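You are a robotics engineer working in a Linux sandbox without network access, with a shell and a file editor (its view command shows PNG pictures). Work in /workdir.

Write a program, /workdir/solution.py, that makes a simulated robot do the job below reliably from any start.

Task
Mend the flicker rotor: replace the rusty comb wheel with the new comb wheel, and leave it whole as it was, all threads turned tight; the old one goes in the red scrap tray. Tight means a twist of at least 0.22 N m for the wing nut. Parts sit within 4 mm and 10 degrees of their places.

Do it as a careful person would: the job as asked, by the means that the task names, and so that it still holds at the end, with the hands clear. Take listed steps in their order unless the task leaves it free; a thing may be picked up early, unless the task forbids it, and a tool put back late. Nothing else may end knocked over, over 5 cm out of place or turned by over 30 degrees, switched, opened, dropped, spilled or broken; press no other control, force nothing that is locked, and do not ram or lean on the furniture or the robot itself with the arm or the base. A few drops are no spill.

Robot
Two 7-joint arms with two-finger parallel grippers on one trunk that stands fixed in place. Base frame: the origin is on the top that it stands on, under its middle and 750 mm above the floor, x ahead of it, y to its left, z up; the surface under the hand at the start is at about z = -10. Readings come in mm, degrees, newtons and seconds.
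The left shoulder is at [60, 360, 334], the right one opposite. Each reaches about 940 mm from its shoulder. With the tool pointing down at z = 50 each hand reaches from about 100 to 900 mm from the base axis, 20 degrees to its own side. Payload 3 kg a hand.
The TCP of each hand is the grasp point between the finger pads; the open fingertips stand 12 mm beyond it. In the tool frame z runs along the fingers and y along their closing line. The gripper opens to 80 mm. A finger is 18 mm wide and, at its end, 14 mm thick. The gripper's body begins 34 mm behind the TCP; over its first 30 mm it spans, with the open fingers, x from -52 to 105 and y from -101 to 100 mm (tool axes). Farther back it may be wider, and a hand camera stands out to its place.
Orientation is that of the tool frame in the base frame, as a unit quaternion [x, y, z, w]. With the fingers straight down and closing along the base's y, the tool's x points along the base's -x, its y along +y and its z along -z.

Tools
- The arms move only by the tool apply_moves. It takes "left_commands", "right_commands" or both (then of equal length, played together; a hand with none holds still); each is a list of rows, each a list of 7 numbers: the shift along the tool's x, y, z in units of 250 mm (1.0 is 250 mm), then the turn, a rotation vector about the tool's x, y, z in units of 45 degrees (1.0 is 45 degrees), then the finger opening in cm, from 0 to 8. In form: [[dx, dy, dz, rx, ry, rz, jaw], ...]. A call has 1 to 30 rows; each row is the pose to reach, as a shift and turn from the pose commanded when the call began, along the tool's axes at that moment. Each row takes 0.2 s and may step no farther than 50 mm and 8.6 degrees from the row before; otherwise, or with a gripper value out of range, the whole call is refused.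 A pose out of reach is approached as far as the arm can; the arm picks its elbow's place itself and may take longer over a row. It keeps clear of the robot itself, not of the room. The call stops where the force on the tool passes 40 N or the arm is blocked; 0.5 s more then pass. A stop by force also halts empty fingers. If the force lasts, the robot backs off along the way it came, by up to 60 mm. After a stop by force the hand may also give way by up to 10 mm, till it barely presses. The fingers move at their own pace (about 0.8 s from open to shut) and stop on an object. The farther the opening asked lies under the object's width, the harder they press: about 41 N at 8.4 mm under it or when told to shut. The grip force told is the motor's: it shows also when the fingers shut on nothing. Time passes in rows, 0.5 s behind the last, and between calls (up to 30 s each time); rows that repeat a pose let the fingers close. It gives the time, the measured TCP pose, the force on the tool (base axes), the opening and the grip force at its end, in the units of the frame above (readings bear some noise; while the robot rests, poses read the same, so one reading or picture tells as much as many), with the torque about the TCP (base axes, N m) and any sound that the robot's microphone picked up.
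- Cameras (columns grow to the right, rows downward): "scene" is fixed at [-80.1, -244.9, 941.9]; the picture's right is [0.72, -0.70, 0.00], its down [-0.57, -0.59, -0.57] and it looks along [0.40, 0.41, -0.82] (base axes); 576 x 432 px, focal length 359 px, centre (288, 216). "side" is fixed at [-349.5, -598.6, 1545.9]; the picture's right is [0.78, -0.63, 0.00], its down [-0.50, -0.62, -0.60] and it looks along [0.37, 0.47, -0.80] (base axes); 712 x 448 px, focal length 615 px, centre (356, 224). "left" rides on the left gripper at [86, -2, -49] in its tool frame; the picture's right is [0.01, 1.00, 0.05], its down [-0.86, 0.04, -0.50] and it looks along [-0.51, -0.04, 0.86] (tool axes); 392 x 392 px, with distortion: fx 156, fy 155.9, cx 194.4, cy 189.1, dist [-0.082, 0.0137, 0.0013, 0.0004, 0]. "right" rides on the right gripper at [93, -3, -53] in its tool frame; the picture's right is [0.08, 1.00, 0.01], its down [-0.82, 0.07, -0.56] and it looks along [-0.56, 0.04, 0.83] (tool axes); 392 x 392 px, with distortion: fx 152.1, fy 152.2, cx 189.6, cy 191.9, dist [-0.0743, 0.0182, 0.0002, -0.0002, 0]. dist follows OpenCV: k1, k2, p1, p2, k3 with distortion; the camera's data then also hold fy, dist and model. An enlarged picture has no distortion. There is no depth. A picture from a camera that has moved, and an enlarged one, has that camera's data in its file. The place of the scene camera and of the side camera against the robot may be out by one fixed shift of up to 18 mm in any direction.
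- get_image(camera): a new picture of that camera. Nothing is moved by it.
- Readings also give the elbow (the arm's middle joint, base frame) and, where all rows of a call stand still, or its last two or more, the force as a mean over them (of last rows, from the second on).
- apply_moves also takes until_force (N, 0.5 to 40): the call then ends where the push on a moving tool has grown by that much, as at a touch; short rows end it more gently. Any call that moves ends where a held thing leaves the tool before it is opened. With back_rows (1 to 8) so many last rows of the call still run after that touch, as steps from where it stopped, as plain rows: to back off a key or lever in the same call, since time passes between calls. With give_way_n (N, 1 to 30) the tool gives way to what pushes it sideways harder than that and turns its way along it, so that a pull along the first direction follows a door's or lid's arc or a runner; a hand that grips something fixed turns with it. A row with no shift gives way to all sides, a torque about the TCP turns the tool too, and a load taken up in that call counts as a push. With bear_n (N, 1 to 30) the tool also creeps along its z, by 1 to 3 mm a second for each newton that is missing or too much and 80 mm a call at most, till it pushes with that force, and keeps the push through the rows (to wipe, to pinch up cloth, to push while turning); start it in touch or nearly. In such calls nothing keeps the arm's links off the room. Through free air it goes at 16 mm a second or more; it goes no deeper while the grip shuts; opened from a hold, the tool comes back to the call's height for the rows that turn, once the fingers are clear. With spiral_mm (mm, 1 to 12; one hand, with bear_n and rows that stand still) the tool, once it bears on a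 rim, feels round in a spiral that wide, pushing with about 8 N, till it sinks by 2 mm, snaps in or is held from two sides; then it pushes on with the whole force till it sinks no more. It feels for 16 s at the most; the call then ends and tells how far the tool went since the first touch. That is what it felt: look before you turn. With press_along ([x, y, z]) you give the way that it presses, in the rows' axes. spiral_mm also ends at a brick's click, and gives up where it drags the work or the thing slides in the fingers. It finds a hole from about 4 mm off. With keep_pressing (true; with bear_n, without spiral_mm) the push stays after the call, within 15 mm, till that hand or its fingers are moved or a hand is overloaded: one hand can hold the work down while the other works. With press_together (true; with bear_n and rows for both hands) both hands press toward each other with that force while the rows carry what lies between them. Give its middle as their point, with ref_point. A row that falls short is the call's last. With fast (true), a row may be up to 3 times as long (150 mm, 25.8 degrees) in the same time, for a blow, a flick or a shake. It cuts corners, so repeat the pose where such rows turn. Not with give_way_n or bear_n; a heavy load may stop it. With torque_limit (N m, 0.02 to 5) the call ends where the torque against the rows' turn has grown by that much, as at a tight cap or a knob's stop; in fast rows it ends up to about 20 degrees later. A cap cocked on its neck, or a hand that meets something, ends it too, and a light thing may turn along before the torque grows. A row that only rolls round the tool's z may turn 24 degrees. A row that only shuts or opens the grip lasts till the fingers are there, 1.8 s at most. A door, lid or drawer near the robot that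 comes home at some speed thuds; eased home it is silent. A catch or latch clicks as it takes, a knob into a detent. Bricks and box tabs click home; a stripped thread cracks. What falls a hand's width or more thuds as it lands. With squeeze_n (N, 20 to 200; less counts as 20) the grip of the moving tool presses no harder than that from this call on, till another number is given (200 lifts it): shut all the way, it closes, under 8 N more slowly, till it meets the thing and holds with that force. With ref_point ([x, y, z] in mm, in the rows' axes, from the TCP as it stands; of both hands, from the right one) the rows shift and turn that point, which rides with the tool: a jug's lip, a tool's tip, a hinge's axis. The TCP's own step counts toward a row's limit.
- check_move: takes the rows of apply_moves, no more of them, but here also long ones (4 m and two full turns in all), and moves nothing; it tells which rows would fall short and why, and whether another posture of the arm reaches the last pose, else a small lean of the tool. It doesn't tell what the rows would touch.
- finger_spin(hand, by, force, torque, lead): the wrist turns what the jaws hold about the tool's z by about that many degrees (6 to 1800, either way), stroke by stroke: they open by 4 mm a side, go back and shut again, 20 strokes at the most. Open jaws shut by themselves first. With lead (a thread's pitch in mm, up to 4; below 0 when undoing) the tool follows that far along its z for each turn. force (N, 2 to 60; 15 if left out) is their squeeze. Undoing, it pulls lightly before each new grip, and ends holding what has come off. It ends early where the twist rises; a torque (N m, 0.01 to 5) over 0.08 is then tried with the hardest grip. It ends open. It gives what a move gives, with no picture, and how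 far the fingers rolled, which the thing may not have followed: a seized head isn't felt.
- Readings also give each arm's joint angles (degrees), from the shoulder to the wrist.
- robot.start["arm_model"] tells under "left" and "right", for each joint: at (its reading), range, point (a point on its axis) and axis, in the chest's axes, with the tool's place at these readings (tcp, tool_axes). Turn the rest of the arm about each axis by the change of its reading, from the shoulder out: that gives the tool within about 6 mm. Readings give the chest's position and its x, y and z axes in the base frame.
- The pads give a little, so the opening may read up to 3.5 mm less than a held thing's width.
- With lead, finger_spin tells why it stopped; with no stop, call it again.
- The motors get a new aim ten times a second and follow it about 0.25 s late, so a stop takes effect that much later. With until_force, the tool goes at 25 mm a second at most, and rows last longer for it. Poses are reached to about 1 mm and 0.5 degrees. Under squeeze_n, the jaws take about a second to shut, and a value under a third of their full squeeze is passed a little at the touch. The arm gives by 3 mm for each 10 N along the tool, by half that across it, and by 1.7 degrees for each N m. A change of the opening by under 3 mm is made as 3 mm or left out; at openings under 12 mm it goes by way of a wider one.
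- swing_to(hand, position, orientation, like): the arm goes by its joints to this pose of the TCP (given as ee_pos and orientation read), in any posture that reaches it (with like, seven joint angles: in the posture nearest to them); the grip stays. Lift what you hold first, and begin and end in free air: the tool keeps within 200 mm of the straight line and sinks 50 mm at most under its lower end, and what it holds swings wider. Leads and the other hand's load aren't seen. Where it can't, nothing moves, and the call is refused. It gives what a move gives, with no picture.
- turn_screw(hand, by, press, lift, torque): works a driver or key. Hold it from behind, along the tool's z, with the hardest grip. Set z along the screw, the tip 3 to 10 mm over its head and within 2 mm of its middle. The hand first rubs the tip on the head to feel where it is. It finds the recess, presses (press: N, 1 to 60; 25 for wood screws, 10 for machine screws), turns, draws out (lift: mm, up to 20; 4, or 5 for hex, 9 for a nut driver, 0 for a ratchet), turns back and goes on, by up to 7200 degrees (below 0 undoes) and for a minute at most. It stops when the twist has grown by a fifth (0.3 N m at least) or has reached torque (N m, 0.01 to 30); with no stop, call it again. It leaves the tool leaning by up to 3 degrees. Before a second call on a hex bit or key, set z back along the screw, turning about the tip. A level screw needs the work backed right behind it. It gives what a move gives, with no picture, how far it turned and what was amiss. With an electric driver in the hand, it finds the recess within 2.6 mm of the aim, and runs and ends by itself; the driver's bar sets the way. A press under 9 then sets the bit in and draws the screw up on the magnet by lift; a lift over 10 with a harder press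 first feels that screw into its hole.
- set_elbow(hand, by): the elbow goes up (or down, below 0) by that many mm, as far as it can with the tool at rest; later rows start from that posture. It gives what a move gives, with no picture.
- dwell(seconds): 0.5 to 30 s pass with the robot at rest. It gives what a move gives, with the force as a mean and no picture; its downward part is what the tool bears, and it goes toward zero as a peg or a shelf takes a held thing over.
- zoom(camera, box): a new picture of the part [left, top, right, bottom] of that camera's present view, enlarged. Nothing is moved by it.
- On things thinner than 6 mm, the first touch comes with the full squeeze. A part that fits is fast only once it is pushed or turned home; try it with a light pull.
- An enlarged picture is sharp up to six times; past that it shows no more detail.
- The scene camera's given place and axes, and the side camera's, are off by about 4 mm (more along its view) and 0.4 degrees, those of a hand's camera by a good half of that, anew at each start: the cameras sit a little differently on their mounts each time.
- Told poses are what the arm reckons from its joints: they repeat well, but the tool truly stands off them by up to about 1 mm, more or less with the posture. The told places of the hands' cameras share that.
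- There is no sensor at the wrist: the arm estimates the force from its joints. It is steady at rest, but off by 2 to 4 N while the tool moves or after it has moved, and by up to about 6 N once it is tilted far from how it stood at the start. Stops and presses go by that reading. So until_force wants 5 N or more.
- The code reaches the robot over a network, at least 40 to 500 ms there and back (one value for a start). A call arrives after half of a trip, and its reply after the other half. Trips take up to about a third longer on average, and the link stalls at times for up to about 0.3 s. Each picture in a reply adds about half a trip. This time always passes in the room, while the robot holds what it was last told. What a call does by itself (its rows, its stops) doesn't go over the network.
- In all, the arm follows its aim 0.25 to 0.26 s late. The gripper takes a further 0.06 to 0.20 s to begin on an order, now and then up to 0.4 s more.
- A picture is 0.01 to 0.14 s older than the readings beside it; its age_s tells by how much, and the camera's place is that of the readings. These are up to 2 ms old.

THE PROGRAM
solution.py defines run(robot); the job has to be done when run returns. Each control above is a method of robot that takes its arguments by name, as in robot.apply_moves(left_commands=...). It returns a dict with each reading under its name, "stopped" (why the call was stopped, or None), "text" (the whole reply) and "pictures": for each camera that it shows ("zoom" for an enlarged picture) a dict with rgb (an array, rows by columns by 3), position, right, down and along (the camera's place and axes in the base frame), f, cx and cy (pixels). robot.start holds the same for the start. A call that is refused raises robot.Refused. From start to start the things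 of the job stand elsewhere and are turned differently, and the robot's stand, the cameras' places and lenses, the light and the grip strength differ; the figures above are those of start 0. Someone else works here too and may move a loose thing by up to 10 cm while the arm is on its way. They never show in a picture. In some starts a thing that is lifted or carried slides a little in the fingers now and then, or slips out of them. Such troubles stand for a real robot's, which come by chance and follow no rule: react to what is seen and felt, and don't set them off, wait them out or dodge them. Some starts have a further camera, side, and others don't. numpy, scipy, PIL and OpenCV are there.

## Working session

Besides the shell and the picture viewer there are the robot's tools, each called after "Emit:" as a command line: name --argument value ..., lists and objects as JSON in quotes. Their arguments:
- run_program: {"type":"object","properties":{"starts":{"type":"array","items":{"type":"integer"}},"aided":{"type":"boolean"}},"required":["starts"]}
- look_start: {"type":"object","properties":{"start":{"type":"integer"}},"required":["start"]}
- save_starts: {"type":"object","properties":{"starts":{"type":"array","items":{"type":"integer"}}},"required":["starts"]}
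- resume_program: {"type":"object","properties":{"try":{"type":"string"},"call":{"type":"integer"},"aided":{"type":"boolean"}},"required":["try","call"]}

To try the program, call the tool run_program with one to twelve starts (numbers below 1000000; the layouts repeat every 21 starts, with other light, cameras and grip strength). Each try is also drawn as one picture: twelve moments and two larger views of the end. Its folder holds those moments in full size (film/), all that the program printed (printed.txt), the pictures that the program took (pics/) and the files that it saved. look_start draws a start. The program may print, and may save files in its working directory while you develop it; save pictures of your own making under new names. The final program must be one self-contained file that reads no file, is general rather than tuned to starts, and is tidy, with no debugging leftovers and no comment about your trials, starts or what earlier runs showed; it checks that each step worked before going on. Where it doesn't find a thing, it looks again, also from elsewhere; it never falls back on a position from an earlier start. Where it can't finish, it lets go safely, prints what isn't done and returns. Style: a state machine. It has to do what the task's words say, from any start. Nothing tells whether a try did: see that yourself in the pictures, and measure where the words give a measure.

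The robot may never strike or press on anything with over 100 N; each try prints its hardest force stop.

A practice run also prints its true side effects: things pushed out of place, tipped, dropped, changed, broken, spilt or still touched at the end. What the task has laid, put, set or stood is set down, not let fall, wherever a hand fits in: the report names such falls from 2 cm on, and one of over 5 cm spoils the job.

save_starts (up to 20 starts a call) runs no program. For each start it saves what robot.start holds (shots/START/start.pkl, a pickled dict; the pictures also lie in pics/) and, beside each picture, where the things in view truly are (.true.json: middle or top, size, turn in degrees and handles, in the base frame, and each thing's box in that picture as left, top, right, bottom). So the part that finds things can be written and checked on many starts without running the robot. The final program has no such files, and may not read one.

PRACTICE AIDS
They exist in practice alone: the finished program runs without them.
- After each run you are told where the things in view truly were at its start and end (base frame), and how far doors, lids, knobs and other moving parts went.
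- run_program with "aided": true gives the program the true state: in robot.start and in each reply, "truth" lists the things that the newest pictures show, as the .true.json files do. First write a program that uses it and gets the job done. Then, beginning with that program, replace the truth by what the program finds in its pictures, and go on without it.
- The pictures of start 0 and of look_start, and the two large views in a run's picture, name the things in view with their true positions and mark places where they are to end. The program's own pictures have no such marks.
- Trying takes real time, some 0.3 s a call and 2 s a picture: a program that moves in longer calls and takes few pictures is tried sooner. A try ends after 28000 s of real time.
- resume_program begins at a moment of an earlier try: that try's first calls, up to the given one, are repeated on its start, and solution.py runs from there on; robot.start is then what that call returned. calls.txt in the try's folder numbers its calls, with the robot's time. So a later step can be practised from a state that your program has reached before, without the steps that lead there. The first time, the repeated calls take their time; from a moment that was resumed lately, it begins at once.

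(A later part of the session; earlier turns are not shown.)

```bash
cd /workdir/dev && cat src/20_vision.py src/25_finding.py
```

```text
# ---------------------------------------------------------------- seeing

class View:
    """A picture of the hand camera, with the tool's pose and the picture's edge directions."""

    def __init__(self, picture, tool, jaw, mount):
        self.rgb = picture['rgb'].astype(np.float32)
        self.size = np.array(self.rgb.shape[1::-1])
        self.focal = np.array([picture['f'], picture.get('fy') or picture['f']])
        self.centre = np.array([picture['cx'], picture['cy']]) - 0.5
        self.dist = picture.get('dist')
        self.tool = tool
        self.told_eye = np.array(picture['position'], float)
        self.told_axes = np.array([picture['right'], picture['down'], picture['along']], float).T
        self.set_mount(mount)

        smooth = cv2.GaussianBlur(np.sqrt(self.rgb + 8) * 20, (0, 0), 1.0)
        gx, gy = cv2.Sobel(smooth, -1, 1, 0) / 8, cv2.Sobel(smooth, -1, 0, 1) / 8
        xx, yy, xy = (gx * gx).mean(2), (gy * gy).mean(2), (gx * gy).mean(2)
        self.noise = max(0.5, 2.0 * float(np.sqrt(np.percentile(xx + yy, 35))))
        self.tensor = np.dstack([xx, yy, xy])
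        self.field = np.dstack([xx - yy, 2 * xy]) / (xx + yy + self.noise ** 2)[..., None]
        self.open = self._beside_hand(jaw)
        self.field[~self.open] = 0

    def set_mount(self, mount):
        """Corrects the camera's told place by a shift and a turn in the tool's axes."""
        self.eye = self.told_eye + self.tool.rot @ mount[:3]
        self.axes = twist(self.tool.rot @ mount[3:]) @ self.told_axes

    def _beside_hand(self, jaw):
        """The pixels that the hand's own fingers and body leave open."""
        blocks = []
        for side in (-1, 1):
            tip = box_corners((-10, 10), (side * (jaw / 2 - 0.5), side * (jaw / 2 + 15)), (-12, 13))
            root = box_corners((-12, 12), (side * (jaw / 2 + 10), side * (jaw / 2 + 32)), (-34,))
            blocks += [tip, np.vstack([tip[tip[:, 2] < 0], root])]
        mask = np.ones(self.rgb.shape[:2], np.uint8)
        for block in blocks:
            pixels = np.clip(self.project(self.tool.apply(block)), -20000, 20000)
            cv2.fillConvexPoly(mask, cv2.convexHull(pixels.astype(np.int32)), 0)
        rows, columns = np.mgrid[0:self.size[1]:4, 0:self.size[0]:4]
        rays = self.rays(np.stack([columns.ravel(), rows.ravel()], 1)) @ self.tool.rot
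        eye = self.tool.local(self.eye)
        under_body = rays[:, 2] * (eye[0] - 19) > -rays[:, 0] * (-33 - eye[2])
        under_body = cv2.resize(under_body.reshape(rows.shape).astype(np.uint8), tuple(self.size))
        return (mask & under_body).astype(bool)

    def project(self, points):
        local = (np.asarray(points, float) - self.eye) @ self.axes
        flat = local[..., :2] / np.maximum(local[..., 2:], 1.0)
        if self.dist is not None:
            k1, k2, p1, p2, k3 = self.dist
            x, y = flat[..., 0], flat[..., 1]
            r2 = np.minimum(x * x + y * y, 4.0)
            gain = 1 + r2 * (k1 + r2 * (k2 + r2 * k3))
            flat = np.stack([x * gain + 2 * p1 * x * y + p2 * (r2 + 2 * x * x),
                             y * gain + 2 * p2 * x * y + p1 * (r2 + 2 * y * y)], -1)
        return self.centre + self.focal * flat

    def rays(self, pixels):
        flat = (np.atleast_2d(pixels) - self.centre) / self.focal
        if self.dist is not None:
            flat = cv2.undistortPoints(flat[:, None], np.eye(3), np.array(self.dist, float))[:, 0]
        return np.column_stack([flat, np.ones(len(flat))]) @ self.axes.T

    def on_level(self, pixels, z):
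        """Where the pixels' rays meet the height z."""
        rays = self.rays(pixels)
        return self.eye + rays * (z - self.eye[2]) / np.minimum(rays[:, 2:], -0.05)

    def shows(self, pixels):
        inside = ((pixels > 2) & (pixels < self.size - 3)).all(-1)
        index = np.where(inside[..., None], pixels + 0.5, 0).astype(int)
        return inside & self.open[index[..., 1], index[..., 0]]

    @staticmethod
    def sample(layer, pixels):
        grid = pixels.astype(np.float32).reshape(len(pixels), -1, 2)
        values = cv2.remap(layer, grid, None, cv2.INTER_LINEAR, borderMode=cv2.BORDER_REPLICATE)
        return values.reshape(*pixels.shape[:-1], -1)

    def tints(self, points):
        """The colour at the points, as logarithms of red to green, blue to green and green; NaN where unseen."""
        pixels = self.project(points)
        red, green, blue = np.moveaxis(np.log(self.sample(cv2.GaussianBlur(self.rgb, (0, 0), 0.8), pixels) + 6), -1, 0)
        return np.where(self.shows(pixels)[..., None], np.stack([red - green, blue - green, green], -1), np.nan)

    def outline(self, shape, pose):
        """The shape's unhidden edge points, their pixels, and their normals in the picture."""
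        edges = shape.seen_from(pose.local(self.eye))
        pixels = self.project(pose.apply(edges[:, :3]))
        along = self.project(pose.apply(edges[:, :3] + 0.1 * edges[:, 3:])) - pixels
        along /= np.linalg.norm(along, axis=1, keepdims=True) + 1e-9
        return edges[:, :3], pixels, along[:, ::-1] * [1, -1]

    def score(self, shape, pose):
        """How well the picture's edges agree with the shape at this pose: 0 by chance, 1 at best."""
        _, pixels, normals = self.outline(shape, pose)
        shown = self.shows(pixels)
        if shown.sum() < 8:
            return 0.0
        agree = (self.sample(self.field, pixels[shown]) * doubled(normals[shown])).sum()
        return float(agree / max(shown.sum(), 0.7 * len(shown)))

    def match(self, shape, pose, reach):
        """Pairs the shape's edge points with edges of the picture at most `reach` pixels off."""
        points, pixels, normals = self.outline(shape, pose)
        shown = self.shows(pixels + reach * normals) & self.shows(pixels - reach * normals)
        points, pixels, normals = points[shown], pixels[shown], normals[shown]
        if not len(points):
            return points, pixels, normals, np.zeros(0)
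        steps = np.arange(-reach, reach + 0.1, 0.25)
        xx, yy, xy = self.sample(self.tensor, pixels[:, None] + normals[:, None] * steps[:, None]).transpose(2, 0, 1)
        cos, sin = doubled(normals).T[..., None]
        strength = ndimage.gaussian_filter1d(np.sqrt(np.maximum(0, (xx - yy) * cos + 2 * xy * sin)), 2, axis=1)
        peak = np.zeros(strength.shape, bool)
        peak[:, 1:-1] = (strength[:, 1:-1] >= strength[:, :-2]) & (strength[:, 1:-1] > strength[:, 2:])
        merit = peak * strength / (strength + 3 * self.noise) * np.exp(-0.7 * (steps / reach) ** 2)
        best = merit.argmax(1)
        found = (peak * strength)[np.arange(len(best)), best]
        return points, pixels + normals * steps[best, None], normals, found ** 2 / (found ** 2 + 2 * self.noise ** 2)

    def search(self, shape, guesses, radius, count=4):
        """The best poses for the shape: one of the guesses, shifted on the level by up to `radius`."""
        start, tile = guesses[0].pos, 64
        rim = self.project(start + circle(radius, 0, 24)[:, :3])
        low, high = np.maximum(rim.min(0), 0).astype(int), np.minimum(rim.max(0) + 1, self.size).astype(int)
        pad = int(self.size.max())
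        layer = cv2.copyMakeBorder(cv2.GaussianBlur(self.field, (0, 0), 1.0), pad, pad, pad, pad, cv2.BORDER_CONSTANT)
        found = []
        for top in range(low[1], high[1], tile):
            for left in range(low[0], high[0], tile):
                corner = np.array([left, top])
                span = np.minimum(tile, high - corner)
                middle = corner + span // 2
                anchor = self.on_level(middle, start[2])[0]
                if apart(anchor, self.eye) > 4 * (self.eye[2] - start[2]):
                    continue
                for guess in guesses:
                    _, pixels, normals = self.outline(shape, replace(guess, pos=anchor))
                    offsets = np.rint(pixels - self.project(anchor)).astype(int)
                    near = (np.abs(offsets) < pad).all(1)
                    if near.sum() < 8:
                        continue
                    offsets, first, last = offsets[near], offsets[near].min(0), offsets[near].max(0)
                    stamp = np.zeros((*(last - first + 1)[::-1], 2), np.float32)
                    np.add.at(stamp, tuple((offsets - first).T[::-1]), doubled(normals[near]) / len(near))
                    a, b = pad + corner + first, pad + corner + span + last
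                    _, merit, _, where = cv2.minMaxLoc(cv2.matchTemplate(layer[a[1]:b[1], a[0]:b[0]], stamp, cv2.TM_CCORR))
                    found.append((merit, replace(guess, pos=self.on_level(corner + where, start[2])[0])))
        best = []
        for _, pose in sorted(found, key=lambda item: -item[0]):
            if apart(pose.pos, start) <= 1.5 * radius and all(apart(pose.pos, p.pos) > min(12, radius / 3) for p in best):
                best.append(pose)
                if len(best) == count:
                    break
        return best


def doubled(normals):
    """Unit vectors at twice the normals' angle, so that an edge's two senses are the same."""
    return np.stack([normals[:, 0] ** 2 - normals[:, 1] ** 2, 2 * normals[:, 0] * normals[:, 1]], 1)


def fit(views, shape, pose, slack, mount=None, reaches=(5, 4, 3, 2.5, 2, 2), matches=None):
    """Fits the shape's pose to the views' edges.

    slack tells how far each of x, y, z, the three turns and the size (percent) may be off;
    0 keeps it fixed. If a mount is given, that correction of the camera is fitted too, in place.
    Edges are matched anew in each round, within its reach in pixels, unless matches are given.
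    """
    slack = np.array([*slack, *([0] * 6 if mount is None else [3, 3, 3, 0.3, 0.3, 0.3])], float)
    free, state = np.flatnonzero(slack), np.zeros(13)
    if mount is not None:
        state[7:] = mount

    def posed(values):
        if mount is not None:
            for view in views:
                view.set_mount(values[7:])
        return pose.moved(values)

    def misses(values, pairs):
        now = posed(values)
        return np.concatenate([((view.project(now.apply(points)) - pixels) * normals).sum(1)
                               for view, (points, pixels, normals, _) in zip(views, pairs)])

    for reach in reaches:
        now = posed(state)
        pairs = matches or [view.match(shape, now, reach) for view in views]
        trust = np.concatenate([pair[3] for pair in pairs])
        miss = misses(state, pairs)
        slope = np.stack([(misses(state + 0.01 * np.eye(13)[k], pairs) - miss) / 0.01 for k in free], 1)
        prior, step = 1 / slack[free] ** 2, np.zeros(len(free))
        for _ in range(4):
            weight = trust / (1 + ((miss + slope @ step) / (0.35 * reach)) ** 2)
            step = -np.linalg.solve(slope.T * weight @ slope + np.diag(prior), slope.T @ (weight * miss) + prior * state[free])
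        state[free] += step
    if mount is not None:
        mount[:] = state[7:]
    return posed(state)


def upright(place, yaw, scale):
    return Pose(np.array(place, float), turn('z', yaw), scale)


def variants(pose, turns=(0,), sizes=(1,)):
    """The pose turned about its own axis and resized in all these ways."""
    return [Pose(pose.pos, pose.rot @ turn('z', angle), pose.scale * size) for angle in turns for size in sizes]


def best_of(views, shape, poses):
    return max(poses, key=lambda pose: sum(view.score(shape, pose) for view in views))


def sightings(views, shape, guesses, radius, count=3, slack=(9, 9, 0.3, 0, 0, 9, 0)):
    """Where the shape may stand near the guesses, as (score, pose), the best first."""
    found = []
    for view in views:
        for pose in view.search(shape, guesses, radius, count):
            pose = fit([view], shape, pose, slack, reaches=(5, 4, 3, 2))
            found.append((view.score(shape, pose), pose))
    return sorted(found, key=lambda item: -item[0])


def crown_sightings(views, pose, turns, radius):
    return sightings(views, CROWN, variants(pose, turns, (0.95, 1, 1.05)), radius, 2, (9, 9, 0, 0, 0, 9, 3))


def calibrate(views, crown, mount):
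    """Fits the rotor's crown and the camera's mount together. Gives the crown and the views that show it."""
    shown, matches = [], []
    for view in views:
        for score, pose in crown_sightings([view], crown, (0,), 16)[:1]:
            if score > FAINT:
                shown.append(view)
                matches.append(view.match(CROWN, pose, 2))
    if len(shown) < 4:
        raise Trouble('the rotor shows too poorly')
    slack = [9, 9, 9, 0, 0, 5, 4]
    crown = fit(shown, CROWN, crown, slack, mount, (80, 30, 10, 5), matches)
    return fit(shown, CROWN, crown, slack, mount), shown


def with_bore(view, wheel):
    """The wheel's pose, turned by whole tines so that its axes lie along its square bore."""
    return best_of([view], BORE, variants(wheel, (0, 30, 60)))


def on_axis(view, pose, seat):
    """The pose slid along the line of sight to where it comes nearest to the shaft's axis."""
    ray = pose.pos - view.eye
    return replace(pose, pos=view.eye + ray * ((seat.pos - view.eye)[:2] @ ray[:2]) / (ray[:2] @ ray[:2]))


def in_fingers(view, kind, expected):
    """The score and pose of a held part, which may have slid or swung about the fingers' closing line."""
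    turns = {WHEEL: range(-12, 13, 3), NUT: range(-42, 43, 7)}.get(kind, (0,))
    score, pose = max(sightings([view], kind.shape, variants(expected, turns), 5, 1, (3, 3, 1, 0, 0, 9, 0)),
                      key=lambda item: item[0], default=(0.0, expected))
    starts = [pose]
    if score < 0.55:
        for angle in range(-40, 41, 8):
            swing = twist(view.tool.rot[:, 1] * angle)
            pivot = view.tool.apply([0, 0, 6])
            for sunk in (0, 4, 8):
                guess = Pose(pivot + swing @ (expected.pos - pivot) - sunk * UP, swing @ expected.rot, expected.scale)
                starts += view.search(kind.shape, variants(guess, turns), 10, 1)
    starts = sorted(starts, key=lambda start: -view.score(kind.shape, start))[:6]
    swung = best_of([view], kind.shape, [fit([view], kind.shape, start, (5, 5, 5, 8, 8, 8, 0), reaches=(8, 6, 5, 4, 3, 2, 2))
                                         for start in starts])
    gain = view.score(kind.shape, swung) - score
    log('in_fingers', score, gain, swung.pos - pose.pos, swung.tilt)  #DBG
    return (score + gain, swung) if gain > 0.03 else (score, pose)


def resting(view, kind, spot, scale, radius, count):
    """Where a part may rest on the level of a spot, on any of its faces; as (score, pose), the best first."""
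    found = []
    for tilt, roll in kind.rests:
        pose = Pose(spot, turn('x', tilt) @ turn('z', roll), scale)
        foot = spot + (spot[2] - kind.lowest(pose)) * UP
        yaws = np.arange(0, 360 if tilt else kind.period or 1, 3 if kind is WHEEL else 12)
        guesses = [Pose(foot, turn('z', yaw) @ pose.rot, scale) for yaw in yaws]
        found += sightings([view], kind.shape, guesses, radius, count, (9, 9, 0.3, tilt / 30, tilt / 30, 9, 0))
    return sorted(found, key=lambda item: -item[0])


def triangulate(views, shape, pose):
    """The pose that suits all views, for a part that may lie higher or more tilted than the first view suggests."""
    ray = views[0].eye - pose.pos
    tilts = [np.zeros(3), *circle(14, 0, 6)[:, :3], *circle(28, 0, 12)[:, :3]]
    starts = [Pose(pose.pos + ray * rise / ray[2], twist(tilt) @ pose.rot, pose.scale)
              for rise in range(0, 40, 3) for tilt in tilts]

    def nearness(start):
        return sum(view.match(shape, start, 6)[3].sum() for view in views)

    starts = [pose, *sorted(starts, key=nearness)[-14:]]
    return best_of(views, shape, [fit(views, shape, start, (9, 9, 9, 9, 9, 9, 0), reaches=(12, 9, 7, 5, 4, 3, 2, 2))
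                                  for start in starts])


def redness(views, wheel, above):
    """How red a wheel's tines look where the wheels above it leave them open."""
    points = wheel.apply(all_round(polyline([[19, 0, TINE_H], [31, 0, TINE_H]], 3), 12)[:, :3])
    values = []
    for view in views:
        open_to_eye = (points - wheel.pos)[:, :2] @ (view.eye - wheel.pos)[:2] > 0
        for cover in above:
            ray = view.eye - points
            x, y, _ = cover.local(points + ray * (cover.pos[2] - wheel.pos[2]) / ray[:, 2:]).T
            beside_tine = np.hypot(x, y) * np.abs(wrap(np.arctan2(y, x), np.pi / 6)) > TINE_HALF + 1
            open_to_eye &= (np.hypot(x, y) > TINE_R + 1) | beside_tine & (np.hypot(x, y) > DISC_R)
        tints = view.tints(points)[open_to_eye]
        values += list(tints[:, 0] - tints[:, 1] / 2)
    return float(np.nanmedian(values))


def behind(view, points, pose, kind):
    """Which of the points a part may hide from the camera."""
    rims = np.vstack([circle(kind.radius + 5, z, 16)[:, :3] for z in (0, kind.height)])
    sides = ConvexHull(view.project(pose.apply(rims))).equations
    return (view.project(points) @ sides[:, :2].T + sides[:, 2] < 0).all(-1)


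class Plan:
    """The work area seen from above: a grid of cells on one level."""
    CELL = 4.0
    X, Y = np.mgrid[-40:800:CELL, -700:720:CELL]

    @classmethod
    def cells(cls, z):
        return np.dstack([cls.X, cls.Y, np.full(cls.X.shape, z)])

    @classmethod
    def within(cls, place, radius):
        return np.hypot(cls.X - place[0], cls.Y - place[1]) < radius

    @classmethod
    def grown(cls, mask, by):
        return cls.distance_to(mask) <= by

    @classmethod
    def distance_to(cls, mask):
        return cls.CELL * np.minimum(cv2.distanceTransform((~mask).astype(np.uint8), cv2.DIST_L2, 5), 1000)

    @classmethod
    def wide(cls, mask, radius):
        """Those parts of a mask in which a circle of this radius has room."""
        return cls.grown(~cls.grown(~mask, radius), radius)

    @classmethod
    def read(cls, layer, points):
        index = np.rint((points[..., :2] - [cls.X[0, 0], cls.Y[0, 0]]) / cls.CELL).astype(int)
        index = np.clip(index, 0, np.array(layer.shape) - 1)
        return layer[index[..., 0], index[..., 1]]


@dataclass(frozen=True)
class Tray:
    pose: Pose
    half: float

    RIM, FLOOR = 32.0, 4.0

    def holds(self, place, margin=0.0):
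        return bool(np.abs(self.pose.local(place)[:2]).max() < self.half - margin)

    def rim(self):
        inset = self.half - 4
        return self.pose.apply(all_round(polyline([[inset, -inset, self.RIM], [inset, inset, self.RIM]], 9), 4)[:, :3])


class Table:
    """The table top: its height and colour, where it is bare, and how high the big things on it stand."""

    def __init__(self, views, z, rotor):
        self.z = z
        tints = np.array([view.tints(Plan.cells(z)) for view in views])
        self.tint = np.nanmedian(tints[:, (Plan.X > 150) & (Plan.X < 480) & (np.abs(Plan.Y) < 400)], (0, 1))
        red, blue, light = np.moveaxis(tints - self.tint, -1, 0)
        bare = ((np.hypot(red, blue) < 0.13) & (light > -0.6) & (light < 0.35)).any(0)
        tray = Plan.grown(Plan.wide((red > 0.35).any(0) & ~bare, 12), 10)
        covered = ~bare & ~tray & ~np.isnan(light).all(0) & (Plan.X > 250) & ~Plan.within(rotor, BASE_R + 5)
        self.taken = Plan.wide(~bare & ~tray, 6)

        labels, count = ndimage.label(covered & ((light > 0.2) & (blue - red > 0.1)).any(0))
        leaflet = np.zeros(labels.shape, np.uint8)
        if count:
            biggest = np.argwhere(labels == np.bincount(labels.ravel())[1:].argmax() + 1)
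            cv2.fillConvexPoly(leaflet, cv2.convexHull(biggest[:, ::-1].astype(np.int32)), 1)
        leaflet = leaflet.astype(bool) & ~Plan.wide(bare, 16)
        slope = np.minimum(300, 20 + 2.2 * Plan.CELL * np.cumsum(leaflet, 0)) * leaflet
        walls = Plan.grown(Plan.wide(covered & ~leaflet, 56), 30)
        self.heights = z + np.maximum(ndimage.maximum_filter(slope, (5, 17)), 240 * walls)

    def is_bare(self, view, spot, radius, held, kind):
        """Whether nothing lies round a spot, as far as it shows past a held part."""
        cells = Plan.cells(self.z)[Plan.within(spot, radius)]
        tints = view.tints(cells)[~behind(view, cells, held, kind)]
        if np.isnan(tints).all():
            return True
        usual = np.nanmedian(tints, 0)
        red, blue, light = (tints - usual).T
        odd = (np.hypot(red, blue) > 0.18) | (np.abs(light) > 0.6)
        log('bare', odd.sum(), len(cells), len(tints), np.round(usual - self.tint, 2).tolist())  #DBG
        return odd.sum() < 10 and usual[0] < self.tint[0] + 0.3

    def find_tray(self, views, half=None, held=None):
        """The square that covers the red best, and how much of it was seen to be red. Looks past a held wheel."""
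        cells, votes = Plan.cells(self.z + Tray.RIM - 2), []
        for view in views:
            red = view.tints(cells)[..., 0] - self.tint[0]
            if held:
                red[behind(view, cells, held, WHEEL)] = np.nan
            votes.append(np.sign(red - 0.3))
        vote = np.nan_to_num(np.fmin.reduce(votes)).astype(np.float32)
        best = (0.0, None)
        for size in [half] if half else np.arange(64, 100, 3):
            x, y = np.mgrid[-36:37, -36:37] * Plan.CELL
            for yaw in range(0, 90, 3):
                u, v = np.tensordot(turn('z', -yaw)[:2, :2], [x, y], 1)
                stamp = np.clip((size - np.maximum(abs(u), abs(v))) / Plan.CELL + 0.5, 0, 1)
                _, merit, _, (j, i) = cv2.minMaxLoc(cv2.filter2D(vote, -1, stamp, borderType=cv2.BORDER_CONSTANT))
                if merit > best[0]:
                    best = (merit, Tray(upright(at_height(cells[i, j], self.z), yaw, 1.0), size))
        merit, tray = best
        return tray, merit * (Plan.CELL / (2 * tray.half)) ** 2 if tray else 0.0
```

```bash
cd /workdir/dev && cat src/30_arm.py
```

```text
# ---------------------------------------------------------------- moving

ROWS = 21   # in one call


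@dataclass(frozen=True)
class Stance:
    """A pose of the tool: pointing down, turned about the vertical by yaw and about its closing line by lean."""
    pos: np.ndarray
    yaw: float
    lean: float = 0.0

    @property
    def pose(self):
        return Pose(self.pos, turn('z', self.yaw) @ turn('y', 180 + self.lean))

    def raised(self, by):
        return replace(self, pos=self.pos + by * UP)

    def at_height(self, z):
        return replace(self, pos=at_height(self.pos, z))

    def off(self, other):
        """The distance and the angle to another stance."""
        return np.linalg.norm(other.pos - self.pos), np.hypot(other.yaw - self.yaw, other.lean - self.lean)

    def toward(self, goal, share):
        return Stance(self.pos + (goal.pos - self.pos) * share, self.yaw + (goal.yaw - self.yaw) * share,
                      self.lean + (goal.lean - self.lean) * share)

    def steps_to(self, goal, shift, angle):
        """Stances on the straight way to the goal, no farther apart than this shift and angle."""
        count = max(1, int(np.ceil(max(np.divide(self.off(goal), (shift, angle))))))
        return [self.toward(goal, (k + 1) / count) for k in range(count)]


class Arm:
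    """The right arm with its gripper and camera."""

    def __init__(self, robot):
        self.robot, self.reply = robot, robot.start
        model = robot.start['arm_model']['right']
        self.shoulder = np.add(robot.start['chest position'], model['point'][1])
        self.wrist_range = model['range'][6]
        self.jaw = OPEN
        self.lag = np.zeros(3)      # how far the tool is thought to stand off its commanded place
        self.mount = np.zeros(6)    # the correction of the camera's told place
        self.lens = None            # the last plain view, by which enlarged ones are aimed
        self.missed = []            # stances that the arm has fallen short of

    def read(self, name):
        return np.array(self.reply['right_' + name], float)

    @property
    def width(self):
        return float(self.read('width'))

    @property
    def tool(self):
        return Pose(self.read('ee_pos'), Rotation.from_quat(self.read('orientation')).as_matrix())

    @property
    def stance(self):
        """The measured stance; the wrist's angle tells in which full turn its yaw lies."""
        tool = self.tool
        rough = bearing(tool.pos - self.shoulder) - self.read('joint angles')[6]
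        return Stance(tool.pos, rough + wrap(bearing(tool.rot[:, 1]) - 90 - rough), bearing([-tool.rot[2, 2], tool.rot[2, 0]]))

    @property
    def twist(self):
        """The torque that resists a turn to the right."""
        return float(self.read('ft_torque')[2])

    def wrist(self, stance):
        """About where the middle of the wrist lies at a stance."""
        tool = stance.pose
        inward = tool.local(self.shoulder)[:2]
        return tool.apply([*(inward * 88 / np.linalg.norm(inward)), -210])

    def is_cramped(self, stance):
        """Whether the elbow would be folded to its end or the wrist bent backward, or the arm has missed such a stance."""
        away = apart(stance.pos, self.shoulder)
        bent_back = away < 560 and away - apart(stance.pose.apply([0, 0, -100]), self.shoulder) > 42
        return (bent_back or apart(self.wrist(stance), self.shoulder) < 215
                or any(max(stance.off(other)) < 35 for other in self.missed))

    def yaw_range(self, place):
        """The yaws that the wrist can take over a place."""
        ahead = bearing(place - self.shoulder)
        return ahead - self.wrist_range[1] + 12, ahead - self.wrist_range[0] - 12

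    def _rows(self, stances):
        tool, rows, last = self.tool, [], np.zeros(3)
        for stance in stances:
            short = Rotation.from_matrix(tool.rot.T @ stance.pose.rot).as_rotvec(degrees=True)
            other_way_round = short * (1 - 360 / max(np.linalg.norm(short), 1))
            last = min(short, other_way_round, key=lambda vector: np.linalg.norm(vector - last))
            rows.append([*map(float, tool.local(stance.pos + self.lag) / 250), *map(float, last / 45), self.jaw / 10])
        return rows

    def play(self, rows, **options):
        """Plays rows, and tells whether they ran to their end."""
        self.reply = self.robot.apply_moves(right_commands=rows, **options)
        self.lag = np.zeros(3)
        if self.jaw == SHUT and self.width < EMPTY_BELOW:
            raise Trouble('the fingers are empty')
        return not self.reply['stopped']

    def reaches(self, way):
        """Whether the arm can follow these stances, one after the other."""
        for shift in 50, 80, 130, 250:
            stances = [step for a, b in zip([self.stance, *way], way) for step in a.steps_to(b, shift, shift / 3)]
            if len(stances) <= 30:
                break
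        return 'every row is in reach' in self.robot.check_move(right_commands=self._rows(stances[:30]))['text']

    def advance(self, goal, shift=40.0, **options):
        """Goes straight toward the goal, and tells whether it got there without a stop. If it falls short, it comes back."""
        while True:
            start = self.stance
            steps = start.steps_to(goal, shift, 8)
            end = steps[:ROWS][-1]
            if not self.play(self._rows(steps[:ROWS]), **options):
                return False
            if max(self.stance.off(end)) > 8:
                self.missed.append(goal)
                self.play(self._rows(self.stance.steps_to(start, shift, 8)[:ROWS]), **options)
                raise Trouble('the arm fell short')
            self.lag = 0.7 * np.clip(self.stance.pos - end.pos, -0.7, 0.7)
            if len(steps) <= ROWS:
                return True

    def go(self, goal, shift=40.0):
        if not self.advance(goal, shift):
            raise Trouble('the arm was stopped on its way')

    def unwind(self):
        """Lifts an arm whose upper arm has rolled far round, and takes it back to its usual posture if there is a way."""
        lifted = self.stance.at_height(400)
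        if abs(self.read('joint angles')[2]) > 70 and self.reaches([lifted]):
            self.go(lifted)
            with suppress(self.robot.Refused):
                self.reply = swing(self.robot, 'right', Stance(self.shoulder + [400, 0, 70], 0), [0, -10, 0, 110, 0, 80, 0])

    def feel(self, goal, shift=2.0, force=6.0):
        """Creeps toward the goal, and tells whether it touched something."""
        return not self.advance(goal, shift, until_force=force)

    def bear(self, stances):
        """Goes through the stances while bearing down lightly."""
        self.play(self._rows(stances), bear_n=5, press_along=(-UP @ self.tool.rot).tolist())

    def wriggle(self, width):
        """Bears down lightly and feels round in a spiral until what it holds sinks."""
        self.play([[0, 0, 0, 0, 0, 0, SHUT]] * 4, bear_n=7, spiral_mm=width, press_along=(-UP @ self.tool.rot).tolist())

    def screw(self, by, step=22.5, **options):
        """Rolls the upright tool along the thread, to the left if above 0. Tells whether nothing stopped it."""
        shares = np.linspace(0, 1, int(np.ceil(abs(by) / step)) + 1)[1:].tolist()
        return self.play([[0, 0, -by * t * PITCH / 360 / 250, 0, 0, -by * t / 45, self.jaw / 10] for t in shares], **options)

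    def set_jaw(self, jaw):
        self.jaw = float(min(jaw, OPEN))
        self.play([[0, 0, 0, 0, 0, 0, self.jaw / 10]])

    def look(self, place=None, radius=None):
        """A view of all that the camera sees, or an enlarged one of a ball round a place."""
        if place is None:
            reply = self.robot.get_image(camera='right')
            self.lens = View(reply['pictures']['right'], self.tool, self.width, self.mount)
            return self.lens
        same_spot = self.lens.tool.apply(self.tool.local(place))
        ray = same_spot - self.lens.eye
        across = np.linalg.svd(ray[None])[2][1:]
        pixels = self.lens.project(same_spot + circle(radius, 0, 12)[:, :2] @ across)
        half = np.clip(np.ptp(pixels, axis=0).mean() / 2, 30, self.lens.size.min() / 2)
        middle = np.clip(self.lens.project(same_spot), half, self.lens.size - half)
        reply = self.robot.zoom(camera='right', box=[int(v) for v in (*(middle - half), *(middle + half))])
        return View(reply['pictures']['zoom'], self.tool, self.width, self.mount)


def swing(robot, hand, stance, posture):
    return robot.swing_to(hand=hand, position=stance.pos.tolist(), like=posture,
                          orientation=Rotation.from_matrix(stance.pose.rot).as_quat().tolist())


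def park_left_arm(robot):
    """Lifts the left hand and swings it out to its own side, where it leaves the most room."""
    tool = Pose(np.array(robot.start['left_ee_pos']), Rotation.from_quat(robot.start['left_orientation']).as_matrix())
    rise = tool.local(at_height(tool.pos, max(tool.pos[2], 480))) / 250
    robot.apply_moves(left_commands=[[*map(float, rise * k / 10), 0, 0, 0, OPEN / 10] for k in range(1, 11)])
    aside = Stance(at_height(robot.start['arm_model']['left']['point'][0], 560) + [0, 470, 0], 90)
    swing(robot, 'left', aside, [-90, -10, 0, 100, 0, 90, 0])
```

```bash
cd /workdir/dev && cat src/40_bench.py
```

```text
# ---------------------------------------------------------------- what stands where

def lattice(x, y, z, gap):
    axes = [np.linspace(a, b, int(np.ceil(abs(b - a) / gap)) + 1) for a, b in (x, y, z)]
    return np.stack(np.meshgrid(*axes), -1).reshape(-1, 3)


HAND = np.vstack([
    lattice((-20, 20), (-15, 15), (-34, -34), 5), lattice((-20, 20), (-102, 102), (-34, -34), 10),
    *(lattice((side * x, side * x), (-102, 102), (z, z), 8)
      for x, z in ((22, -44), (24, -56), (27, -75), (31, -100)) for side in (-1, 1)),
    lattice((-52, -30), (-18, 18), (-80, -42), 10), lattice((76, 108), (-20, 20), (-80, -46), 12),
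    *(circle(46, z, 24)[:, :3] for z in range(-110, -300, -45))])
CROSSINGS = (340, -30), (210, 10)    # places where the hand can turn freely
BACK = 610.0                         # how far ahead the room over the table is taken to be free
WRIST = np.vstack([circle(60, 0, 16), circle(45, -42, 12), circle(15, -60, 4)])[:, :3]


class Hold(Enum):
    PROPER = auto()     # by the waist, fit for the shaft
    RIGHTING = auto()   # across a toppled part, to stand it up
    ANYHOW = auto()     # just to get it out of a tight spot


@dataclass(eq=False)
class Part:
    name: str
    kind: Kind
    pose: Pose      # where it was last seen or left
    seat: Pose      # its place on the shaft
    hold: Hold = Hold.PROPER

    @property
    def toppled(self):
        return self.pose.tilt > TOPPLED

    @property
    def gripped_pose(self):
        """The pose that the grip goes by: a toppled part that is taken anyhow counts as standing."""
        if not self.toppled or self.hold is not Hold.ANYHOW:
            return self.pose
        belly = self.pose.apply([0, 0, self.kind.belly / 2])
        return upright(at_height(belly, self.kind.lowest(self.pose) - self.kind.tip - 1.5), 0, self.pose.scale)

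    @property
    def width(self):
        """Its width between the fingers."""
        by_wings = self.kind is NUT and self.hold is not Hold.PROPER
        return 2 * self.seat.scale * (self.kind.radius if by_wings else self.kind.waist)

    @property
    def jaw(self):
        """The opening at which the fingers pass it."""
        return self.width + 18


class Bench:
    """The rotor, the loose parts and the tray, and the room that they leave."""

    def __init__(self, crown, table):
        self.crown, self.table, self.tray = crown, table, None
        self.stud_top = crown.apply([0, 0, STUD_TOP])
        self.shaft_yaw = None
        self.stack, self.loose = [], []
        z = -2 * (HUB_H + SPACER_H)
        for name, kind in (('bottom wheel', WHEEL), ('lower spacer', SPACER), ('middle wheel', WHEEL),
                           ('upper spacer', SPACER), ('top wheel', WHEEL), ('end disc', DISC), ('wing nut', NUT)):
            seat = replace(crown, pos=crown.apply([0, 0, z]))
            self.stack.append(Part(name, kind, seat, seat))
            z += kind.height

    def ground(self, place):
        """The point under a place on the table or on the tray's floor."""
        return at_height(place, self.table.z + Tray.FLOOR * self.tray.holds(place))

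    def ledges(self):
        """Where things may come to rest on the rotor, as spot and radius: its top tines and its shoulder."""
        tines = [(part.seat.apply([0, 0, TINE_H]), TINE_R) for part in self.stack if part.kind is WHEEL]
        return [*tines[-1:], (self.crown.apply([0, 0, SHOULDER]), 10)]

    def posts(self, but=None):
        """Upright cylinders that enclose the things, as rows of x, y, top and radius.

        The rotor's low base is left out along with a part, since the fingers feel their way down to that.
        """
        size = self.crown.scale
        rows = [(*self.stud_top, STUD_R * size), (*self.crown.apply([0, 0, SHOULDER]), SHAFT_R * size)]
        if not but:
            rows.append((*at_height(self.crown.pos, self.table.z + BASE_H), BASE_R))
        for part in self.stack + self.loose:
            if part is not but:
                top = part.pose.pos + (part.kind.radius if part.toppled else part.kind.height) * size * UP
                rows.append((*top, part.kind.waist * size))
                rows.append((*(part.pose.pos + 2 * UP if part.kind is WHEEL else top), part.kind.radius * size))
        if self.tray:
            rows += [(*point, 6) for point in self.tray.rim()]
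        return np.array(rows)

    def headroom(self, points, margin, but=None):
        """How high each point is over the table, and over the things within the margin round it."""
        x, y, top, radius = self.posts(but).T
        over = np.hypot(points[:, :1] - x, points[:, 1:2] - y) < radius + margin
        ground = np.max([Plan.read(self.table.heights, points + shift) for shift in circle(margin, 0, 5)[:, :3]], 0)
        return points[:, 2] - np.maximum(ground, np.where(over, top, -np.inf).max(1))

    def parking_spots(self, part):
        """Bare places for a part, the roomy ones near the rotor first."""
        taken = self.table.taken | (self.table.heights > self.table.z + 1)
        for x, y, _, radius in self.posts():
            taken |= Plan.within((x, y), radius)
        if self.tray:
            taken |= Plan.within(self.tray.pose.pos, self.tray.half)
        room = Plan.distance_to(taken) - part.kind.radius
        merit = np.minimum(room, 75) - 0.15 * np.hypot(Plan.X - self.crown.pos[0], Plan.Y - self.crown.pos[1])
        merit -= np.maximum(0, 330 - np.hypot(Plan.X - 60, np.abs(Plan.Y) - 360))
        merit -= 0.5 * np.maximum(0, 240 - Plan.X) + 0.5 * np.maximum(0, Plan.Y - 280)
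        merit[(room < 20) | (Plan.X < 150) | (Plan.X > BACK - 110) | (np.abs(Plan.Y) > 480)] = -np.inf
        for _ in range(8):
            if merit.max() > -np.inf:
                spot = Plan.cells(self.table.z)[np.unravel_index(merit.argmax(), merit.shape)]
                merit[Plan.within(spot, 60)] = -np.inf
                yield spot


class Pilot:
    """Picks stances that are clear and in reach, and takes the hand and its load there."""

    def __init__(self, arm, bench):
        self.arm, self.bench = arm, bench
        self.held = None    # the part in the fingers
        self.grasp = None   # its pose in the tool's axes
        self.came_from = arm.stance

    def hand(self, stance, jaw):
        """Points that outline the fingers, the hand and the wrist at a stance."""
        finger = np.vstack([lattice((-9, 9), (jaw / 2, jaw / 2 + 14), (0, 12), 7),
                            lattice((-10, 10), (jaw / 2 + 12, jaw / 2 + 26), (-18, -18), 7)])
        return np.vstack([stance.pose.apply(np.vstack([HAND, finger, finger * [1, -1, 1]])), self.arm.wrist(stance) + WRIST])

    def headroom(self, stance, jaw, but=None):
        return self.bench.headroom(self.hand(stance, jaw), 2, but).min()

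    def _leg(self, start, end):
        """Both stances at the least height at which hand and load pass well over all things between them."""
        height = max(start.pos[2], end.pos[2])
        for stance in start.steps_to(end, 20, 10):
            points = self.hand(stance, max(self.arm.width, self.arm.jaw))
            if self.held:
                rings = [circle(radius, 0, 16)[:, :3] for radius in np.arange(self.held.kind.radius, 0, -16)]
                points = np.vstack([points, stance.pose.carry(self.grasp).apply(np.vstack(rings))])
            height = max(height, stance.pos[2] + 10 - self.bench.headroom(points, 15).min())
        return [start.at_height(height), end.at_height(height)]

    def _keeps_near(self, way):
        """Whether the wrist never leans out behind the work, where a wall may stand."""
        steps = [way[0], *(step for a, b in zip(way, way[1:]) for step in a.steps_to(b, 100, 20))]
        out = [self.hand(step, OPEN)[:, 0].max() - max(BACK, step.pos[0] + 125) for step in steps]
        return max(out) < max(0, out[0] + 1)

    def way_to(self, goal, then=()):
        """A low and short way to the goal: straight, by a crossing, or first back the way the hand came; or None."""
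        here = self.arm.stance
        routes = [[here, goal]]
        for start, crossing in ([here], CROSSINGS[0]), ([here], CROSSINGS[1]), ([here, self.came_from], CROSSINGS[0]):
            routes.append([*start, *(replace(end, pos=at_height(crossing, end.pos[2])) for end in (start[-1], goal)), goal])
        ways = [[here, *(stance for a, b in zip(route, route[1:]) for stance in self._leg(a, b)), goal] for route in routes]
        for way in sorted(ways, key=lambda way: np.abs(np.diff([s.pos * [1, 1, 2] for s in way], axis=0)).sum()):
            if self._keeps_near(way) and self.arm.reaches([*way[1:], *then]):
                return way

    def travel(self, goal):
        way = self.way_to(goal)
        if not way:
            raise Trouble('no way leads there')
        if apart(self.arm.stance.pos, goal.pos) > 60:
            self.came_from = self.arm.stance
        for stance in way:
            if max(self.arm.stance.off(stance)) > 3:
                self.arm.go(stance)

    def hover(self, stance):
        """The stance from which the hand comes down to this one, over the stud or over whatever lies loose."""
        on_shaft = apart(stance.pos, self.bench.stud_top) < 55
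        return stance.at_height(max(stance.pos[2] + 15, self.bench.stud_top[2] + 36 if on_shaft else self.bench.table.z + 66))

    def choose(self, stances, jaw, but=None, drop=0.0, above=0.0):
        """The handiest of the stances that is clear, if raised by `drop` at most, and in reach; or None.

        The hand is to come down to it from `above` higher than it hovers.
        """
        rated, here = [], self.arm.stance
        for stance in stances:
            low, high = self.arm.yaw_range(stance.pos)
            if not low < stance.yaw < high or self.arm.is_cramped(self.hover(stance)):
                continue
            lack = max(0.0, -self.headroom(stance, jaw, but))
            if lack <= drop:
                crowded = (self.bench.headroom(self.hand(stance, jaw), 20, but) < 10).sum()
                awkward = abs(stance.yaw - (low + high) / 2) + abs(stance.yaw - here.yaw) / 2
                rated.append((crowded + 5 * lack + awkward / 10, stance.raised(lack), stance))
        for _, lowest, stance in sorted(rated, key=lambda item: item[0]):
            if self.way_to(self.hover(stance).raised(above), [lowest]):
                return stance

    def view_of(self, place, radius, distance, yaws=YAWS, leans=(15, 35, -10)):
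        """Takes the camera to this distance from a place, and gives an enlarged view of it; or None."""
        aim = np.array([90, 0, -51]) + turn('y', -8 if self.held else -22)[:, 2] * distance
        for lean in leans:
            stances = [Stance(place - Stance(place, yaw, lean).pose.rot @ aim, yaw, lean) for yaw in yaws]
            stance = self.choose(stances, OPEN)
            if stance:
                self.travel(stance)
                return self.arm.look(place, radius)


def gripping(kind, pose, yaw, lean):
    """The stance that grips a part by its waist, leaning so against its axis. A leaning hand stays back off the shaft."""
    cos, sin = np.cos(np.radians(lean)), np.sin(np.radians(lean))
    slant = bearing((turn('z', -yaw) @ pose.rot[:, 2])[::-2])
    offset = turn('z', yaw) @ turn('y', slant) @ [5 * sin, 0, kind.tip + 12 * cos + 9 * abs(sin)]
    return Stance(pose.pos + offset, yaw, lean + slant)


def grips(part, lean):
    """The stances that take a part in its hold.

    A toppled part is taken with the fingers right down on the ground; to be righted, so that the hand can lean toward its foot.
    """
    kind, pose = part.kind, part.gripped_pose
    if part.hold is Hold.RIGHTING:
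        belly = at_height(pose.apply([0, 0, kind.belly]), kind.lowest(pose) + 10.5)
        return [Stance(belly, pose.yaw + angle) for angle in (-270, 90, 450)]
    yaws, both_ways = YAWS, np.arange(-180, 361, 180)
    if part.hold is Hold.PROPER and kind is NUT:
        yaws = pose.yaw + both_ways
    elif part.hold is Hold.PROPER and pose.tilt > 8:
        yaws = bearing(pose.rot[:, 2]) + both_ways
    return [gripping(kind, pose, yaw, lean) for yaw in yaws]


def setting(grasp, place, yaw):
    """The stance at this yaw in which a part with this grasp stands at the place, as upright as the hand can hold it."""
    lean = bearing([-grasp.rot[2, 2], grasp.rot[0, 2]])
    stance = Stance(place, yaw, np.clip(lean, -30, 52))
    return replace(stance, pos=place - stance.pose.rot @ grasp.pos).raised(abs(lean - stance.lean) / 6)
```

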